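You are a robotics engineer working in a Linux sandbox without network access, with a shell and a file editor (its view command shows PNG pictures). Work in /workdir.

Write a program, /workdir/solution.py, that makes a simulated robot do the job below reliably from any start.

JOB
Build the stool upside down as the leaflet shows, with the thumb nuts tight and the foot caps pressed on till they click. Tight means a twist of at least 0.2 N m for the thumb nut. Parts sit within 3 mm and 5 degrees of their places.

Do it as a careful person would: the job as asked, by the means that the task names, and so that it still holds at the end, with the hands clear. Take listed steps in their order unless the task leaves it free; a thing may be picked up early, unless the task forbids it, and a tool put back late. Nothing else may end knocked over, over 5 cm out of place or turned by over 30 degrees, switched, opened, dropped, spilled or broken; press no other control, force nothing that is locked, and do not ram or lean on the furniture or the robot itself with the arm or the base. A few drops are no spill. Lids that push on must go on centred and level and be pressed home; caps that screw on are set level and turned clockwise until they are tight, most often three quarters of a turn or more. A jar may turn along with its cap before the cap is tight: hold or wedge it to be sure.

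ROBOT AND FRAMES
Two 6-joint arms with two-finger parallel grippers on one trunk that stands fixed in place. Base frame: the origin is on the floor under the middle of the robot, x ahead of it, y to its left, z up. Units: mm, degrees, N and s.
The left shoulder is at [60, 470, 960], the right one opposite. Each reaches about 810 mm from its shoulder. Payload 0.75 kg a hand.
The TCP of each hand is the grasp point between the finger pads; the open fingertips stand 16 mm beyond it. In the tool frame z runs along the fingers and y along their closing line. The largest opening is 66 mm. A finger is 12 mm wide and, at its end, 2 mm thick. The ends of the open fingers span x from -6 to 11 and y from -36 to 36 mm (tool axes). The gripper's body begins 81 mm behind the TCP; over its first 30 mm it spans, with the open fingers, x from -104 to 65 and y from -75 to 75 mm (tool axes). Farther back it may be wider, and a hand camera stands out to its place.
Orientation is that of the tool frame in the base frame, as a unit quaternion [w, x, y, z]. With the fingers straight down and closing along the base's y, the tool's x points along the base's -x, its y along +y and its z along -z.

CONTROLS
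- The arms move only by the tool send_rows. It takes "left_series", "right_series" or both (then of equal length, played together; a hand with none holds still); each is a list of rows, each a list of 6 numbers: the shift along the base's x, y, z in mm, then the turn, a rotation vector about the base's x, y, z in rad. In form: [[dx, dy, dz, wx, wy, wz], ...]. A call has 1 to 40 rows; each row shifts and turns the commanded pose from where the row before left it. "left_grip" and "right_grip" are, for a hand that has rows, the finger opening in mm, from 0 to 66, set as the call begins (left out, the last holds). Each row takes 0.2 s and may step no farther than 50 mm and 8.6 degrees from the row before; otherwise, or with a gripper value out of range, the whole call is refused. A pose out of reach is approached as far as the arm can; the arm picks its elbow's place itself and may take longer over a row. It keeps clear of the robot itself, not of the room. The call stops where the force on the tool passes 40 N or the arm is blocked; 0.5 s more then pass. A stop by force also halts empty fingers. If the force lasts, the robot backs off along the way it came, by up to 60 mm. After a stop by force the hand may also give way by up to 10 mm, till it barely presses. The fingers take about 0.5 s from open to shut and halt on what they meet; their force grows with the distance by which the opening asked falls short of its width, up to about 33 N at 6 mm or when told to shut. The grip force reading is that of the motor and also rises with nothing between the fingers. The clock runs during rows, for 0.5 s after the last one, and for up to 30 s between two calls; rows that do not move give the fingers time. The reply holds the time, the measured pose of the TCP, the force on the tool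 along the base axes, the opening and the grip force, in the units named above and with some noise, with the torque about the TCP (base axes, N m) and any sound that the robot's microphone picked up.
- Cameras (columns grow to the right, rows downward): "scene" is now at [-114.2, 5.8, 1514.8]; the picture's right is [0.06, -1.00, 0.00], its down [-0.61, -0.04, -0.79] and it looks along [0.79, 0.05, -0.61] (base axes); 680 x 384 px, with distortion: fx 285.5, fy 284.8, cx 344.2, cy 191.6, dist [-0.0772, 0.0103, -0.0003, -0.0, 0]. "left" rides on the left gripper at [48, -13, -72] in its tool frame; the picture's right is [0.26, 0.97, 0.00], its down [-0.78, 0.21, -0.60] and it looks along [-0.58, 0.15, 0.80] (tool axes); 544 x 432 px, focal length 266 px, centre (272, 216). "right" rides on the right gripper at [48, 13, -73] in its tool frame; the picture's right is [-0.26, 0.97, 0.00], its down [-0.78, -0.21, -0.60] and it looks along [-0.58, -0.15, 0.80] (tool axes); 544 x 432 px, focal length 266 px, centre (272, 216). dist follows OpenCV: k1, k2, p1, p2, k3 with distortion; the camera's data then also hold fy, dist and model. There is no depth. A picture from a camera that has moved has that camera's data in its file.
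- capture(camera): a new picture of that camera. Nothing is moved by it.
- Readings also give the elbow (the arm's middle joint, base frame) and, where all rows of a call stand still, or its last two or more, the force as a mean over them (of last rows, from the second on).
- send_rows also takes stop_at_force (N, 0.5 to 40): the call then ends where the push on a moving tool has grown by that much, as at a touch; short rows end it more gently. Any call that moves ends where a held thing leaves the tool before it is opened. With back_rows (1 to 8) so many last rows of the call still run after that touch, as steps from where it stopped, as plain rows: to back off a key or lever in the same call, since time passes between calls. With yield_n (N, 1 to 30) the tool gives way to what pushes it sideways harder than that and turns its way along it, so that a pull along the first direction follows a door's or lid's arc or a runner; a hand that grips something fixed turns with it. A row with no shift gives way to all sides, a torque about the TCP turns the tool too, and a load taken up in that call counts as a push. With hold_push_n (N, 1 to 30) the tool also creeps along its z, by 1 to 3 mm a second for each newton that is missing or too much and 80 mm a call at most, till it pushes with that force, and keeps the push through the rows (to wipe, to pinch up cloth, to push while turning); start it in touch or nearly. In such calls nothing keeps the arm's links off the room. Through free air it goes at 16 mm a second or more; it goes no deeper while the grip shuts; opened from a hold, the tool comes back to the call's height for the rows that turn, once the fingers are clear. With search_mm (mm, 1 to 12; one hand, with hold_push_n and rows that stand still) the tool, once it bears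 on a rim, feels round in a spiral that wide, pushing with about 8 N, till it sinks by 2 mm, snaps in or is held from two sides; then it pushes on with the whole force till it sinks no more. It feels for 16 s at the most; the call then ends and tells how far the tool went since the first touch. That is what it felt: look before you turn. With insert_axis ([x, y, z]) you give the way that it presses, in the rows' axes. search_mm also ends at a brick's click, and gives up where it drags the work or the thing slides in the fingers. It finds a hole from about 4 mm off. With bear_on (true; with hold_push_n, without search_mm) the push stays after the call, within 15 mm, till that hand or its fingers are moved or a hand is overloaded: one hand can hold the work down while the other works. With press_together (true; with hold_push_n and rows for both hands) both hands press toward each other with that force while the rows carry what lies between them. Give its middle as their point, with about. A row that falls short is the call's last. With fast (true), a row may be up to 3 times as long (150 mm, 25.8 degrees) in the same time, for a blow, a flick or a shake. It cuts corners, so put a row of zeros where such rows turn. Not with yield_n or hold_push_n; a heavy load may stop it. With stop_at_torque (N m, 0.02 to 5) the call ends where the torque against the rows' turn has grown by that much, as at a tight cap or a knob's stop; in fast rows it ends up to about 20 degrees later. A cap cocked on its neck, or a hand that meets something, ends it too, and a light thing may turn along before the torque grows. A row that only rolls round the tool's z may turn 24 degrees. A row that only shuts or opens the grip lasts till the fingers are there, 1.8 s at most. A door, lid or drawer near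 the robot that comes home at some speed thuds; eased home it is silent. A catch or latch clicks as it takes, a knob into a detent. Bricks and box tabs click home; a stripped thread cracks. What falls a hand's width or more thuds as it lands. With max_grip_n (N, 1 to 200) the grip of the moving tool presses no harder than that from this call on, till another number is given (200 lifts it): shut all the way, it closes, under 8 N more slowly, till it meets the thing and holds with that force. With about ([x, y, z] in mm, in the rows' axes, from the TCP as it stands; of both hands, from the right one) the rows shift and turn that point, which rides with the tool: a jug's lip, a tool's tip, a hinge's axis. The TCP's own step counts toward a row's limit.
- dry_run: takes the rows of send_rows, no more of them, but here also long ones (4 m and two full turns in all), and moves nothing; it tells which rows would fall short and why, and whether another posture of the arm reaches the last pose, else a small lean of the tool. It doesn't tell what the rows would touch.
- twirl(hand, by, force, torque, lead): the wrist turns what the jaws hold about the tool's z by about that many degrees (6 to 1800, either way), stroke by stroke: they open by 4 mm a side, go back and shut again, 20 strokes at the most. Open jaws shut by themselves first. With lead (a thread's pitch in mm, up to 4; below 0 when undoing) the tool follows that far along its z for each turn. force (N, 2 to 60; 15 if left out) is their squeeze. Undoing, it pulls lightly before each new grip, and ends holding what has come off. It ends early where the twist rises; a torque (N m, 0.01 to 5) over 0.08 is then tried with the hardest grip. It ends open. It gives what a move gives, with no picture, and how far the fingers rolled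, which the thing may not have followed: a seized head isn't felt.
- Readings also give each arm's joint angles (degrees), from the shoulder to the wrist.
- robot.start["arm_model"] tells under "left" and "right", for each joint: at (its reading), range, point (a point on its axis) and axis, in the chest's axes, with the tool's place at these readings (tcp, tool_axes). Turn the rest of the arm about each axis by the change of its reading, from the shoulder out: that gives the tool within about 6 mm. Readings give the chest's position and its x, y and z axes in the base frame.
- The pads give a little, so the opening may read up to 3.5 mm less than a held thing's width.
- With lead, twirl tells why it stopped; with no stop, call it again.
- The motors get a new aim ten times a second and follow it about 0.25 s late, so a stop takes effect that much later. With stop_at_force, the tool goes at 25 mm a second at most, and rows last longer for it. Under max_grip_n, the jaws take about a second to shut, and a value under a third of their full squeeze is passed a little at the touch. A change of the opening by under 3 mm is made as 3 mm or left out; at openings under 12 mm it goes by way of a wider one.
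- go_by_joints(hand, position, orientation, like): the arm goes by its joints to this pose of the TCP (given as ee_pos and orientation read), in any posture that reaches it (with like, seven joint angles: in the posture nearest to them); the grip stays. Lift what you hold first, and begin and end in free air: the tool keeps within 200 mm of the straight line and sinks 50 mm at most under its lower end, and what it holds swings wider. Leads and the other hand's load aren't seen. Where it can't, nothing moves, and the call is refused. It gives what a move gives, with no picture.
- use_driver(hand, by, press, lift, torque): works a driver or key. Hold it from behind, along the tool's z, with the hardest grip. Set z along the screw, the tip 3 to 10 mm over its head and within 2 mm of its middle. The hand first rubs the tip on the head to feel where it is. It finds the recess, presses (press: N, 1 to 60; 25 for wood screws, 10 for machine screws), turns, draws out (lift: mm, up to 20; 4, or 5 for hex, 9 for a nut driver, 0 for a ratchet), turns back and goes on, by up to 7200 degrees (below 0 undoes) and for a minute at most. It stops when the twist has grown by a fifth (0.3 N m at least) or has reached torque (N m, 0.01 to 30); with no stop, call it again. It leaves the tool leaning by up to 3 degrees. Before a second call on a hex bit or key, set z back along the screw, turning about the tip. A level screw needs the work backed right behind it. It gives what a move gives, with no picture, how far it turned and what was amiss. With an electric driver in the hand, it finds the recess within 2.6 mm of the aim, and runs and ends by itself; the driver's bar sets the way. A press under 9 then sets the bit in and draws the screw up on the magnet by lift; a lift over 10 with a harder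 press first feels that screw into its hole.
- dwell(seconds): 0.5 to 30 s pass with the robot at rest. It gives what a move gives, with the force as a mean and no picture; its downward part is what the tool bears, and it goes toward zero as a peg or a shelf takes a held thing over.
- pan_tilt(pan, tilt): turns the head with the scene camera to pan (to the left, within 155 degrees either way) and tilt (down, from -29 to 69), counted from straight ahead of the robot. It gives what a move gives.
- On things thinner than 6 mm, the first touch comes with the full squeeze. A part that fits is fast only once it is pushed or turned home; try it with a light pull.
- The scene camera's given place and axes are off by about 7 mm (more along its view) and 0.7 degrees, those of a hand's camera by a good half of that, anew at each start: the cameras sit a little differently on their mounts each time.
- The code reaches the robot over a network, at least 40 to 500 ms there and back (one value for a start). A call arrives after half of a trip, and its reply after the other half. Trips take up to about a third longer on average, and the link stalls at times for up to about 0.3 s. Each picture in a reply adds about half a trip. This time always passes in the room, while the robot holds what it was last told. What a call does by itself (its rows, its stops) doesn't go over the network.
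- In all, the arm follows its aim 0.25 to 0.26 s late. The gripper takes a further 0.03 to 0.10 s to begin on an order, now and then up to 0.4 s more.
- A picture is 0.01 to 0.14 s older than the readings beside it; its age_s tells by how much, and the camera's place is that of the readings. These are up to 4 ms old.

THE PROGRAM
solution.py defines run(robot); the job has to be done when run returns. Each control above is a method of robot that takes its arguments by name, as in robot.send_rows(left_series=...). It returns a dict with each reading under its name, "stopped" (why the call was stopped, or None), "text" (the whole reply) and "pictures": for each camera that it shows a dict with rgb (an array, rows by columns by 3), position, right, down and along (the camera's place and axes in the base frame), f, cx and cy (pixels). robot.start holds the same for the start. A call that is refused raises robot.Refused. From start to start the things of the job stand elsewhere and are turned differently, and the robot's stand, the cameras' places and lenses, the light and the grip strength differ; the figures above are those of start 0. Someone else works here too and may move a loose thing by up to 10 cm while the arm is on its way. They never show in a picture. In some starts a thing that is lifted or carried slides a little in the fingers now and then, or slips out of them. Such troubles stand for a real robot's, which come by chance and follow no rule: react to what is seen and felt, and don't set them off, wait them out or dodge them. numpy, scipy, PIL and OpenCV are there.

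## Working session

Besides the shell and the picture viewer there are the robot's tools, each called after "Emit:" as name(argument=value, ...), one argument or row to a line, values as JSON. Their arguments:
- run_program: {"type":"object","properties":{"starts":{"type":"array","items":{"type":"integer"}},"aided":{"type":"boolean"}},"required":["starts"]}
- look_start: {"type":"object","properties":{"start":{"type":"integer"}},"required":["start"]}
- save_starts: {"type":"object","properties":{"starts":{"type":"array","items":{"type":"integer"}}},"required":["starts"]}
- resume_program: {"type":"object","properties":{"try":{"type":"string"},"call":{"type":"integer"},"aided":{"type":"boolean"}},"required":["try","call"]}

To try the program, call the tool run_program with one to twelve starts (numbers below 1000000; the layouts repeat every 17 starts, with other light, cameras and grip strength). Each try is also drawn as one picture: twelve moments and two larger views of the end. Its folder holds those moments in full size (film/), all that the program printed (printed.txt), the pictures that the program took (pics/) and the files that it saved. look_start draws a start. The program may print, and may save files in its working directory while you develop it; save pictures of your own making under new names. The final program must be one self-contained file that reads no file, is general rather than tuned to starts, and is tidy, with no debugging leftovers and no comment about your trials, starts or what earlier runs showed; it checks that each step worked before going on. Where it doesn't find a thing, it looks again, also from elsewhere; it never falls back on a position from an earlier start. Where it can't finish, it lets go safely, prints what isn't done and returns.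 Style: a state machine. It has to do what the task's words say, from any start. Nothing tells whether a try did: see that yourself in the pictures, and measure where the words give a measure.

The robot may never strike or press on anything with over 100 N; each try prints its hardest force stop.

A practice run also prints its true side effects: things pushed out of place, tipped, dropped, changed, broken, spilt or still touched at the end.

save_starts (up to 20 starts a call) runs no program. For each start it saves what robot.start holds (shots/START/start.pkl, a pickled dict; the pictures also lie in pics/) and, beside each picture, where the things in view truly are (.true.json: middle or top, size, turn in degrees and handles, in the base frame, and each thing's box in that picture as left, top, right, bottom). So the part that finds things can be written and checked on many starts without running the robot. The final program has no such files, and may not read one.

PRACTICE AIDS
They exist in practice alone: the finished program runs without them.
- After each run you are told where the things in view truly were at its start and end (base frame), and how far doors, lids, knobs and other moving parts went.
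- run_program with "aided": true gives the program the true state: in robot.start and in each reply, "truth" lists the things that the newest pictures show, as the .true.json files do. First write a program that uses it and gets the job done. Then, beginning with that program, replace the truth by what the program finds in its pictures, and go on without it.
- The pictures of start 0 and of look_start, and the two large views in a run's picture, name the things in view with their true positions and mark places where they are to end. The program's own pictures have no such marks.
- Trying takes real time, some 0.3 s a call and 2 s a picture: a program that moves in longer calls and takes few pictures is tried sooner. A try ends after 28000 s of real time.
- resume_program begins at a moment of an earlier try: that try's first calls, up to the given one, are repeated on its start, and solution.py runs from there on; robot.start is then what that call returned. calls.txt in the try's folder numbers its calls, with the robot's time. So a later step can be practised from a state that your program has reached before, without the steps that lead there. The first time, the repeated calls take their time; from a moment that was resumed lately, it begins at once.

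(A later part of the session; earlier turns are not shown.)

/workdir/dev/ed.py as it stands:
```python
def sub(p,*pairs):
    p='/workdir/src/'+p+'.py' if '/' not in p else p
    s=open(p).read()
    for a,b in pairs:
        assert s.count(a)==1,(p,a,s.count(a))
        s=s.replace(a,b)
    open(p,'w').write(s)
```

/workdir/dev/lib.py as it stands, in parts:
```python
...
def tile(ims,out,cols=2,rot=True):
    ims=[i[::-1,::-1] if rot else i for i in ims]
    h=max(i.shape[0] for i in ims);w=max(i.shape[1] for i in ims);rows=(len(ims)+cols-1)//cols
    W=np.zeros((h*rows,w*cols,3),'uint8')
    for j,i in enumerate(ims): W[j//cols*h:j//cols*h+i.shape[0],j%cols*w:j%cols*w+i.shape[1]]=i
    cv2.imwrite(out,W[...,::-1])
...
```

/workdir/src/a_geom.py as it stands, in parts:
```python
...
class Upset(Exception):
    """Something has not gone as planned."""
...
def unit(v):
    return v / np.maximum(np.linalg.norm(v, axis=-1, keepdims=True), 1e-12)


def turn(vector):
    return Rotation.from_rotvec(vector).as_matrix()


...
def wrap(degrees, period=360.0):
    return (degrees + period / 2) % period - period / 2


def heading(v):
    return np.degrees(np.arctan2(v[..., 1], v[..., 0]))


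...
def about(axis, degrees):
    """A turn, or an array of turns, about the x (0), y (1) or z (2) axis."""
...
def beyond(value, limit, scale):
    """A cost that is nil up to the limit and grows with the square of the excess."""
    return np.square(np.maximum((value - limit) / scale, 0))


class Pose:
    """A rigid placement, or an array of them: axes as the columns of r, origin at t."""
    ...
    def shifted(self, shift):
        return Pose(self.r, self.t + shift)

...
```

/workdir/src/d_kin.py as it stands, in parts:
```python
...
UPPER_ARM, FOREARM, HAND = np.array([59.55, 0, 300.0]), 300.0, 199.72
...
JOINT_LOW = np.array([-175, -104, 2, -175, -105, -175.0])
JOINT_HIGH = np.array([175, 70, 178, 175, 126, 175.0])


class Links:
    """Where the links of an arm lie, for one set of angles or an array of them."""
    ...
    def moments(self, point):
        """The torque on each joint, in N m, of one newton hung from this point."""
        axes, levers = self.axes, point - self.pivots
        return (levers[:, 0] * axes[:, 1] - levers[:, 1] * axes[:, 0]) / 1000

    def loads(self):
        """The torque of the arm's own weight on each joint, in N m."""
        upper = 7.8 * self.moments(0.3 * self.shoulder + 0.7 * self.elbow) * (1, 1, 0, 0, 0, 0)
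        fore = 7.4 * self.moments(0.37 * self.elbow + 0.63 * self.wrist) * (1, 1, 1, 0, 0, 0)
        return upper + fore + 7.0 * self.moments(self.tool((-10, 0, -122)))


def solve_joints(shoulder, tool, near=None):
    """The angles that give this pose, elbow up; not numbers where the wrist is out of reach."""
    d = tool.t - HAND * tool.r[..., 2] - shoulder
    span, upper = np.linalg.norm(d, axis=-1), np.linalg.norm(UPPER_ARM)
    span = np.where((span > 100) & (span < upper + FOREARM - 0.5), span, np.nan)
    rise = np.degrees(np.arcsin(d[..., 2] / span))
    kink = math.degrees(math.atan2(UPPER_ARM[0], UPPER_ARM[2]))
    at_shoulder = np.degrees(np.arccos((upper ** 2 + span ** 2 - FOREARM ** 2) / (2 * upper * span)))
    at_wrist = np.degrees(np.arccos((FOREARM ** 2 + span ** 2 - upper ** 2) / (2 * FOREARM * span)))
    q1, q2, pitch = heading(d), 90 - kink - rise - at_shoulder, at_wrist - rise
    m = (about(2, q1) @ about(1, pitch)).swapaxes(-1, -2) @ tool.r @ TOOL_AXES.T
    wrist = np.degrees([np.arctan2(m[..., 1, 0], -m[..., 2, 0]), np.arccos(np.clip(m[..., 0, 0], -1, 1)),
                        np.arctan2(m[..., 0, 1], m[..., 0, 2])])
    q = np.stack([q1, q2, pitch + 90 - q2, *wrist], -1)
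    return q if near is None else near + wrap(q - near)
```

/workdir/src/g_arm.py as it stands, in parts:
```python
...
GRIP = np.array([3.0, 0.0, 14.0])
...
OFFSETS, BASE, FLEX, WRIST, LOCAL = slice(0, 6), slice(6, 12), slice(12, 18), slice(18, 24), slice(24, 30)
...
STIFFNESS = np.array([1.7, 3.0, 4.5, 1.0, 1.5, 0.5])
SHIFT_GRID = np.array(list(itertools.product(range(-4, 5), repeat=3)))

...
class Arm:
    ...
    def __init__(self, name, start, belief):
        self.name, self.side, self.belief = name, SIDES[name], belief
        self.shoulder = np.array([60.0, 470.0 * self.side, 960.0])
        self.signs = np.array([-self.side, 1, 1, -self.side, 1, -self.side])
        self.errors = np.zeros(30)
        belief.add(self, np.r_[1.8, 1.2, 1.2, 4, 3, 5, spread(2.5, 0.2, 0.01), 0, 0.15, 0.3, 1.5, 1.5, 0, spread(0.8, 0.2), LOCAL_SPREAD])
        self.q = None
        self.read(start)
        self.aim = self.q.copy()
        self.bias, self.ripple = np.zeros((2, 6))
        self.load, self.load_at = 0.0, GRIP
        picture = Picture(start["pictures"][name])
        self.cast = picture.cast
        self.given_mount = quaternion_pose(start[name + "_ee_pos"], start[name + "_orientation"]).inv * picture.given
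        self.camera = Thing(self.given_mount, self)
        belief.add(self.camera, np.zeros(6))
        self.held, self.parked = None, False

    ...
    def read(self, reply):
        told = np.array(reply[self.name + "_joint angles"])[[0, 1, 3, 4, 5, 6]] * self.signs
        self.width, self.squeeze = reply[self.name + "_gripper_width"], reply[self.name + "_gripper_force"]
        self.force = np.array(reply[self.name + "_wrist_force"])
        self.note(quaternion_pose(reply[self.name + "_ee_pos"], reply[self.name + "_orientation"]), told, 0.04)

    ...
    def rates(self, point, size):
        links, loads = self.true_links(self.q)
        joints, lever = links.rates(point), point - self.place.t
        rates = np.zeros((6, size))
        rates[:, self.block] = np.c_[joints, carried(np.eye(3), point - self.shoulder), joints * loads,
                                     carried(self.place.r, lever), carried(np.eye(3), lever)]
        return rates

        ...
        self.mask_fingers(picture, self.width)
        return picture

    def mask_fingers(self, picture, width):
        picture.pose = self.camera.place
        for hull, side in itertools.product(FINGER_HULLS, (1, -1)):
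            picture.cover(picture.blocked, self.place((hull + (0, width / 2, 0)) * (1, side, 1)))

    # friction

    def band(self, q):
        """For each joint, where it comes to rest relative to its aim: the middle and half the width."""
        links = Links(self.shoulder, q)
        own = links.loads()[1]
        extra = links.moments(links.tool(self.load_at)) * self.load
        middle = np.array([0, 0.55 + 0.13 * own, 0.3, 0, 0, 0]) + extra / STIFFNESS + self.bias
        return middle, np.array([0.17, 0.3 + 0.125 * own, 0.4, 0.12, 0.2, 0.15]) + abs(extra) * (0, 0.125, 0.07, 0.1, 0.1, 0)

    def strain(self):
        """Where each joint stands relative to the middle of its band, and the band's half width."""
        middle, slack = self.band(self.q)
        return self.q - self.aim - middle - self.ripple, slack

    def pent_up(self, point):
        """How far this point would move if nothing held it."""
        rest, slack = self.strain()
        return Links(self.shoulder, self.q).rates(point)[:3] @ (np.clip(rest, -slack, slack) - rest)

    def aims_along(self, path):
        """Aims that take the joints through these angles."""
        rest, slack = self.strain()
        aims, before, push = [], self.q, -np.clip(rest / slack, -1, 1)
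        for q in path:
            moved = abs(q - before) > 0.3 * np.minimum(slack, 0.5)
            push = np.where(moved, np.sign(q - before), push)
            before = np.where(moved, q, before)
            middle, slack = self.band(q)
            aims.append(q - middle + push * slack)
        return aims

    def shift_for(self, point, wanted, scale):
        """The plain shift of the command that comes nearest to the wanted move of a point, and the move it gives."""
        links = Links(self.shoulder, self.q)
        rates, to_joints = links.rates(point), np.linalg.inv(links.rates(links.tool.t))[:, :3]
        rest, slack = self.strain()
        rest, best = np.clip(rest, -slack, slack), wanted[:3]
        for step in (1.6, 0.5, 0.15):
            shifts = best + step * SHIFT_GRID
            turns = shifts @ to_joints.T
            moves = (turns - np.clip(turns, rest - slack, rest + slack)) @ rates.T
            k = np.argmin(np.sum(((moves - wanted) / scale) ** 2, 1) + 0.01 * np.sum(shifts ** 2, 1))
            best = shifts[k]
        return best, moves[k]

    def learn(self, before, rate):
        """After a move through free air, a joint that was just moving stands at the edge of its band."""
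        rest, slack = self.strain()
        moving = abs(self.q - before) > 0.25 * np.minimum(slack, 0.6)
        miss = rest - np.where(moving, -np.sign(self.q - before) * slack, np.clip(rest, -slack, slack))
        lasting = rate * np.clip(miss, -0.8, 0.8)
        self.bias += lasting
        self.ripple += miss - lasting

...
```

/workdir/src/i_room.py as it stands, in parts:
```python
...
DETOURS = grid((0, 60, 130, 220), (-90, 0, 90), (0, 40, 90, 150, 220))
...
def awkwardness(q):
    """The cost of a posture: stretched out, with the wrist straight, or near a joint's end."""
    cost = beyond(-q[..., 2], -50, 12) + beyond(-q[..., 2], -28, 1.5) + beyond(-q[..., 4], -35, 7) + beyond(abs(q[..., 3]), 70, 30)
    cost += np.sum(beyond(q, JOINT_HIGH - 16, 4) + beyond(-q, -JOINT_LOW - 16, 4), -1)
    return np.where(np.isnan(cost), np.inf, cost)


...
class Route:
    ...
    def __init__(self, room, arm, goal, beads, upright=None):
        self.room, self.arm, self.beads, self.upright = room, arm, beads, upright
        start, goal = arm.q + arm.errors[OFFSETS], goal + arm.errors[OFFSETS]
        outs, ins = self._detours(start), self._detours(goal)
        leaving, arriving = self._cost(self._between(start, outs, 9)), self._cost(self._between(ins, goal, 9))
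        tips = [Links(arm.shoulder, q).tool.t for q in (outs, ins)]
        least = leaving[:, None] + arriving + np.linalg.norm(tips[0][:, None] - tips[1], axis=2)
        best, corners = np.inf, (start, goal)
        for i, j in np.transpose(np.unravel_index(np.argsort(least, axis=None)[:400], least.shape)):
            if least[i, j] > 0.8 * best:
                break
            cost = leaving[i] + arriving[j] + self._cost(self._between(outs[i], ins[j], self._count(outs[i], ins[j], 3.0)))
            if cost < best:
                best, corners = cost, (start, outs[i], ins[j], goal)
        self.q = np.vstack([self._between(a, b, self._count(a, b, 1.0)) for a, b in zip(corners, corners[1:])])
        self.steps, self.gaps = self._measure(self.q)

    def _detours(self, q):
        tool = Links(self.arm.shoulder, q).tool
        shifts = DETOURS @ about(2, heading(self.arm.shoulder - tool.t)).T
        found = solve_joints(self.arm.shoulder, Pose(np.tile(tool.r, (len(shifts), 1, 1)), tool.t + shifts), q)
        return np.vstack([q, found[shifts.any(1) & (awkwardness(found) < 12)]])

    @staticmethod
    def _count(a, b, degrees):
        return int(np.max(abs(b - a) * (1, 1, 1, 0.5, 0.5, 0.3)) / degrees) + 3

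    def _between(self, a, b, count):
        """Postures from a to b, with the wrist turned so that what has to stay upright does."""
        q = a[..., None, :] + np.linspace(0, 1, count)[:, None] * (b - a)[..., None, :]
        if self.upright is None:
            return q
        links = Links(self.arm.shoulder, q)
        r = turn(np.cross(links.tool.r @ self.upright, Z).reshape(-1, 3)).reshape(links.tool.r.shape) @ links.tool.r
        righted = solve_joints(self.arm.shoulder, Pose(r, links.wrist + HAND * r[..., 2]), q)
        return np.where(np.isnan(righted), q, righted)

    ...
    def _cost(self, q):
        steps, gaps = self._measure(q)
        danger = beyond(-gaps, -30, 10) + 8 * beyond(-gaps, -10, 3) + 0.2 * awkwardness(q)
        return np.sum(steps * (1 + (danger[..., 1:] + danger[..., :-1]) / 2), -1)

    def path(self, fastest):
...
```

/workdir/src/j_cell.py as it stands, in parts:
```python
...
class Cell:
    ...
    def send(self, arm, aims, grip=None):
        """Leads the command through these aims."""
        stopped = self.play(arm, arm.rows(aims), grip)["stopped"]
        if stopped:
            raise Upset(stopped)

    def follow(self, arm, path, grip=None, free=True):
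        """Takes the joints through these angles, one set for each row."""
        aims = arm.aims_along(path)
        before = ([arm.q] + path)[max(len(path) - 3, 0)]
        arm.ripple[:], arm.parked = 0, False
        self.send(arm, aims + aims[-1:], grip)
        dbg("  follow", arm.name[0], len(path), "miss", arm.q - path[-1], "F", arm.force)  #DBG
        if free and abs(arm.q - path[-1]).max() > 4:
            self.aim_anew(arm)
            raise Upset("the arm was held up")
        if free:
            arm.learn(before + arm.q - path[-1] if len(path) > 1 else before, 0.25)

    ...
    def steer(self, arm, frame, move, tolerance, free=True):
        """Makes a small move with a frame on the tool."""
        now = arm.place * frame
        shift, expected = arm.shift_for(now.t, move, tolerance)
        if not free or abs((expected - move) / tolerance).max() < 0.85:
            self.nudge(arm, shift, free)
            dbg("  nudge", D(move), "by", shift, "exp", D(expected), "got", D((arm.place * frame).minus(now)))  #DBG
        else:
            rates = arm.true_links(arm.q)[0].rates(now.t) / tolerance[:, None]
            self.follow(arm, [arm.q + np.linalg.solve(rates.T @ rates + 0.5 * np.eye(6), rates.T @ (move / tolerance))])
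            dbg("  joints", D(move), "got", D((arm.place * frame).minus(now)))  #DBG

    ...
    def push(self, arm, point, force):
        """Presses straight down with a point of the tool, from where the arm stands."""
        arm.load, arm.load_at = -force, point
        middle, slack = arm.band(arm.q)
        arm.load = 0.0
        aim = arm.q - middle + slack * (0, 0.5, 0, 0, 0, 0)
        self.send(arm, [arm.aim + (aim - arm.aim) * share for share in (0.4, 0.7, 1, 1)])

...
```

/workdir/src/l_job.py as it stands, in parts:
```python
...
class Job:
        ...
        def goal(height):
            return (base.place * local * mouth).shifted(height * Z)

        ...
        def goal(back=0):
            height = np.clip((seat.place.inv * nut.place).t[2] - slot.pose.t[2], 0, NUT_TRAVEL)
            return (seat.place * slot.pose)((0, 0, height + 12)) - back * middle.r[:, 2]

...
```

```bash
cd /workdir; cat dev/ed.py; cp -r src /tmp/src_024; grep -n "gripped" runs/024_start3/dbg.txt runs/024_start7/dbg.txt | cut -c1-140 | head -40
```

```text
def sub(p,*pairs):
    p='/workdir/src/'+p+'.py' if '/' not in p else p
    s=open(p).read()
    for a,b in pairs:
        assert s.count(a)==1,(p,a,s.count(a))
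        s=s.replace(a,b)
    open(p,'w').write(s)
runs/024_start3/dbg.txt:124:  32   54.0   gripped leg 16.0 28.9 [ 0.37 -1.06 -0.74 -0.    0.54 -0.24]
runs/024_start3/dbg.txt:183:  68  101.3   gripped leg 16.0 28.9 [-0.16 -0.53 -1.11 -0.61  1.09 -0.17]
runs/024_start3/dbg.txt:341: 160  207.4   gripped leg 16.0 29.1 [ 0.77 -0.74 -0.33 -0.08  0.41  0.12]
runs/024_start3/dbg.txt:422: 195  266.2   gripped leg 16.0 29.5 [ 1.88  0.61  0.61  0.05 -0.56  0.22]
runs/024_start3/dbg.txt:489: 224  300.9   gripped leg 16.0 29.1 [ 0.33  0.02 -0.38 -0.08  0.88 -0.11]
runs/024_start3/dbg.txt:562: 254  341.1   gripped leg 16.0 28.1 [ 0.78 -0.08  0.23  0.13 -0.29 -0.01]
runs/024_start3/dbg.txt:655: 292  395.8   gripped leg 16.0 29.2 [-0.17 -0.73  0.3  -0.1   0.04 -0.11]
runs/024_start3/dbg.txt:736: 324  443.5   gripped leg 16.0 29.1 [ 0.97 -0.94 -0.92  0.21 -0.25  0.07]
runs/024_start3/dbg.txt:832: 358  497.0   gripped leg 16.0 29.0 [ 0.23 -0.27 -0.54  0.05  0.36  0.44]
runs/024_start7/dbg.txt:120:  32   60.8   gripped leg 15.8 32.7 [ 0.34  0.75 -0.1   0.28  0.18  0.15]
runs/024_start7/dbg.txt:183:  59  102.9   gripped leg 15.8 32.8 [ 0.54  0.05 -0.08  0.3   0.63  0.06]
runs/024_start7/dbg.txt:261:  88  155.3   gripped leg 15.8 32.9 [ 0.07  0.49 -0.75 -0.03  0.02 -0.08]
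runs/024_start7/dbg.txt:386: 134  225.4   gripped leg 15.8 33.6 [-0.48  0.81  0.47 -0.6   0.22 -0.24]
runs/024_start7/dbg.txt:482: 174  284.4   gripped leg 15.8 32.5 [ 0.65  0.09 -0.09  0.03  0.34  0.02]
runs/024_start7/dbg.txt:555: 203  337.4   gripped leg 15.8 32.6 [ 0.44 -0.94 -0.49 -0.47  0.43 -0.11]
runs/024_start7/dbg.txt:624: 232  379.4   gripped leg 15.8 32.9 [-0.34 -0.88 -1.14 -0.05  0.17  0.07]
runs/024_start7/dbg.txt:734: 274  448.3   gripped leg 15.8 33.0 [ 0.3   0.67  0.1  -0.22  0.36  0.11]
runs/024_start7/dbg.txt:814: 305  499.2   gripped leg 15.8 33.0 [ 0.03  0.1  -0.17  0.13 -0.17 -0.09]
runs/024_start7/dbg.txt:887: 330  540.8   gripped leg 15.8 33.5 [ 0.35  0.42 -2.16 -0.02  0.09 -0.07]
runs/024_start7/dbg.txt:1016: 376  610.4   gripped leg 15.8 33.7 [ 0.54  0.03 -0.04  0.02  0.15 -0.06]
runs/024_start7/dbg.txt:1067: 397  651.2   gripped leg 15.8 32.9 [ 0.65 -0.65 -0.7   0.08  0.19 -0.21]
runs/024_start7/dbg.txt:1144: 426  706.0   gripped leg 15.8 33.0 [ 0.69 -0.34 -0.34  0.16  0.32  0.42]
runs/024_start7/dbg.txt:1226: 454  744.9   gripped strap 23.3 32.9 [ 0.29 -0.62  0.44  0.02 -0.06 -0.32]
runs/024_start7/dbg.txt:1302: 482  785.8   gripped strap 23.3 33.8 [-0.31 -0.14 -0.23 -0.04 -0.07  0.08]
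runs/024_start7/dbg.txt:1384: 513  834.8   gripped washer 18.7 32.8 [ 0.99 -0.62 -0.55 -0.53  0.55 -0.37]
runs/024_start7/dbg.txt:1464: 545  878.1   gripped washer 18.7 32.7 [-0.08 -0.52  0.13 -0.1   0.31 -0.18]
runs/024_start7/dbg.txt:1516: 567  915.7   gripped washer 18.7 33.4 [ 0.51 -0.74 -0.33 -0.22 -0.15  0.26]
runs/024_start7/dbg.txt:1589: 596  967.9   gripped washer 18.3 33.0 [-2.25 -1.33  1.09 -0.36 -0.09  0.29]
runs/024_start7/dbg.txt:1642: 618 1004.6   gripped washer 18.7 32.3 [ 1.16  1.05 -0.28  0.   -0.36  0.23]
runs/024_start7/dbg.txt:1720: 646 1052.5   gripped washer 18.7 33.1 [ 1.08 -0.72  0.88  0.03 -0.12  0.39]
runs/024_start7/dbg.txt:1800: 674 1097.6   gripped nut 24.6 33.0 [ 1.91  0.97 -0.32  0.25 -0.18 -0.46]
```

```bash
cd /workdir; python3 - <<'E'
exec(open('/workdir/dev/ed.py').read())
sub('d_kin',
('''        return upper + fore + 7.0 * self.moments(self.tool((-10, 0, -122)))
''','''        return upper + fore + 7.0 * self.moments(self.tool((-10, 0, -122)))

    def burden(self, weight, point):
        """The torque on the shoulder's lifting joint, in N m, with this weight hung from this point."""
        hung = ((8.2, self.elbow), (4.66, self.wrist), (7.0, self.tool((-10, 0, -122))), (weight, point))
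        return sum(newtons * np.sum((at - self.shoulder) * self.frames[0][..., 0], -1) for newtons, at in hung) / 1000
'''),
('''    return q if near is None else near + wrap(q - near)
''','''    return q if near is None else near + wrap(q - near)


def with_shoulder_at(shoulder, q, angle):
    """The posture with this angle of the lifting joint that keeps the tool's attitude and, as far as can be, its height."""
    links, moved = Links(shoulder, q), np.array(q)
    moved[..., 1] = angle
    drop = (Links(shoulder, moved).elbow - links.wrist)[..., 2] / FOREARM
    moved[..., 2] = np.maximum(np.degrees(np.arcsin(np.clip(drop, -1, 1))) + 90 - angle, STRAIGHTEST)
    return solve_joints(shoulder, links.tool.shifted(Links(shoulder, moved).wrist - links.wrist), q)
'''),
('''JOINT_HIGH = np.array([175, 70, 178, 175, 126, 175.0])
''','''JOINT_HIGH = np.array([175, 70, 178, 175, 126, 175.0])
STRAIGHTEST = 20.0
'''))
sub('g_arm',
('''        self.load, self.load_at = 0.0, GRIP
''','''        self.load, self.load_at, self.strength = 0.0, GRIP, 10.3
'''),
('''    # friction

''','''    # friction and strength

    def burden(self, q):
        links = Links(self.shoulder, q)
        return links.burden(self.load, links.tool(self.load_at))

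    def pinned(self, q):
        """Whether the shoulder can only hold and lower its load in this posture, not raise it."""
        return self.burden(q) > self.strength

    def within_strength(self, path):
        """The path with the elbow doing the lifting wherever the shoulder cannot."""
        made = [self.q]
        for q in path:
            made.append(with_shoulder_at(self.shoulder, q, made[-1][1]) if q[1] < made[-1][1] and self.pinned(made[-1]) else q)
        return made[1:]

'''),
('''        middle, slack = self.band(self.q)
        return self.q - self.aim - middle - self.ripple, slack
''','''        middle, slack = self.band(self.q)
        rest = self.q - self.aim - middle - self.ripple
        if self.pinned(self.q):
            slack[1] = max(slack[1], rest[1])
            
        return rest, slack
''') if 0 else ('''    def pent_up(self, point):
        """How far this point would move if nothing held it."""
        rest, slack = self.strain()
        return Links(self.shoulder, self.q).rates(point)[:3] @ (np.clip(rest, -slack, slack) - rest)
''','''    def at_rest(self, rest, slack):
        """The nearest place in its band at which each joint can stand."""
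        return np.clip(rest, -slack, slack + (0, 9 * self.pinned(self.q), 0, 0, 0, 0))

    def pent_up(self, point):
        """How far this point would move if nothing held it."""
        rest, slack = self.strain()
        return Links(self.shoulder, self.q).rates(point)[:3] @ (self.at_rest(rest, slack) - rest)
'''),
('''        aims, before, push = [], self.q, -np.clip(rest / slack, -1, 1)
''','''        aims, before, push = [], self.q, -np.clip(rest / slack, -1, 1) * (abs(rest) < 1.5 * slack)
        if self.pinned(self.q):
            push[1] = min(push[1], 0)
'''),
('''        rest, best = np.clip(rest, -slack, slack), wanted[:3]
        for step in (1.6, 0.5, 0.15):
            shifts = best + step * SHIFT_GRID
            turns = shifts @ to_joints.T
            moves = (turns - np.clip(turns, rest - slack, rest + slack)) @ rates.T
            k = np.argmin(np.sum(((moves - wanted) / scale) ** 2, 1) + 0.01 * np.sum(shifts ** 2, 1))
''','''        rest, best = self.at_rest(rest, slack), wanted[:3]
        for step in (1.6, 0.5, 0.15):
            shifts = best + step * SHIFT_GRID
            turns = shifts @ to_joints.T
            moves = (self.at_rest(rest - turns, slack) - rest + turns) @ rates.T
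            wound_up = beyond(self.q[1] - self.aim[1] - turns[:, 1], MOST_LAG, 0.1)
            k = np.argmin(np.sum(((moves - wanted) / scale) ** 2, 1) + 0.01 * np.sum(shifts ** 2, 1) + wound_up)
'''),
('''np.clip(rest, -slack, slack))
        lasting''','''self.at_rest(rest, slack))
        lasting'''),
('''SHIFT_GRID = ''','''MOST_LAG = 6.3
SHIFT_GRID = '''))

sub('i_room',
('''        outs, ins = self._detours(start), self._detours(goal)
''','''        lowest = start[1] if arm.pinned(start) else -np.inf
        highest = max(goal[1], lowest) if arm.pinned(goal) else np.inf
        outs, ins = self._detours(start, lowest, highest), self._detours(goal, lowest, highest)
'''),
('''    def _detours(self, q):
        tool = Links(self.arm.shoulder, q).tool
        shifts = DETOURS @ about(2, heading(self.arm.shoulder - tool.t)).T
        found = solve_joints(self.arm.shoulder, Pose(np.tile(tool.r, (len(shifts), 1, 1)), tool.t + shifts), q)
        return np.vstack([q, found[shifts.any(1) & (awkwardness(found) < 12)]])
''','''    def _detours(self, q, lowest, highest):
        shoulder = self.arm.shoulder
        tool = Links(shoulder, q).tool
        shifts = DETOURS[1:] @ about(2, heading(shoulder - tool.t)).T
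        found = solve_joints(shoulder, Pose(np.tile(tool.r, (len(shifts), 1, 1)), tool.t + shifts), q)
        found = with_shoulder_at(shoulder, found, np.clip(found[:, 1], lowest, highest))
        found = found[awkwardness(found) < 12 + awkwardness(q)]
        return np.vstack([q, found[np.unique(found.round(-1), axis=0, return_index=True)[1]]])
'''),
('''        r = turn(np.cross(links.tool.r @ self.upright, Z).reshape(-1, 3)).reshape(links.tool.r.shape) @ links.tool.r
''','''        up = links.tool.r @ self.upright
        righting = unit(np.cross(up, Z)) * np.arccos(np.minimum(up[..., 2:], 1))
        r = turn(righting.reshape(-1, 3)).reshape(links.tool.r.shape) @ links.tool.r
'''),
('''        return np.sum(steps * (1 + (danger[..., 1:] + danger[..., :-1]) / 2), -1)
''','''        beyond_strength = np.maximum(-np.diff(q[..., 1]), 0) * self.arm.pinned(q[..., 1:, :])
        return np.sum(steps * (1 + (danger[..., 1:] + danger[..., :-1]) / 2) + 2000 * beyond_strength, -1)
'''),
('''        self.q = np.vstack([self._between(a, b, self._count(a, b, 1.0)) for a, b in zip(corners, corners[1:])])
''','''        path = np.vstack([self._between(a, b, self._count(a, b, 1.0)) for a, b in zip(corners, corners[1:])])
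        self.q = np.array(arm.within_strength(path - arm.errors[OFFSETS])) + arm.errors[OFFSETS]
'''))
sub('j_cell',
('''        aims = arm.aims_along(path)
''','''        path = arm.within_strength(path)
        aims = arm.aims_along(path)
'''),
('''        if stopped:
            raise Upset(stopped)
''','''        if stopped and "blocked" in stopped and arm.load > 3 and arm.burden(arm.q) > arm.strength - 0.8:
            arm.strength = min(arm.strength, arm.burden(arm.q) - 0.3)
        if stopped:
            raise Upset(stopped)
'''),
('''            self.follow(arm, [arm.q + np.linalg.solve(rates.T @ rates + 0.5 * np.eye(6), rates.T @ (move / tolerance))])
''','''            turns = np.linalg.solve(rates.T @ rates + 0.5 * np.eye(6), rates.T @ (move / tolerance))
            if turns[1] < 0 and arm.pinned(arm.q):
                rates[:, 1] = 0
                turns = np.linalg.solve(rates.T @ rates + 0.5 * np.eye(6), rates.T @ (move / tolerance))
            self.follow(arm, [arm.q + turns])
'''))
E
grep -n "def strain" -A5 src/g_arm.py
```

```text
176:    def strain(self):
177-        """Where each joint stands relative to the middle of its band, and the band's half width."""
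178-        middle, slack = self.band(self.q)
179-        return self.q - self.aim - middle - self.ripple, slack
180-
181-    def at_rest(self, rest, slack):
```

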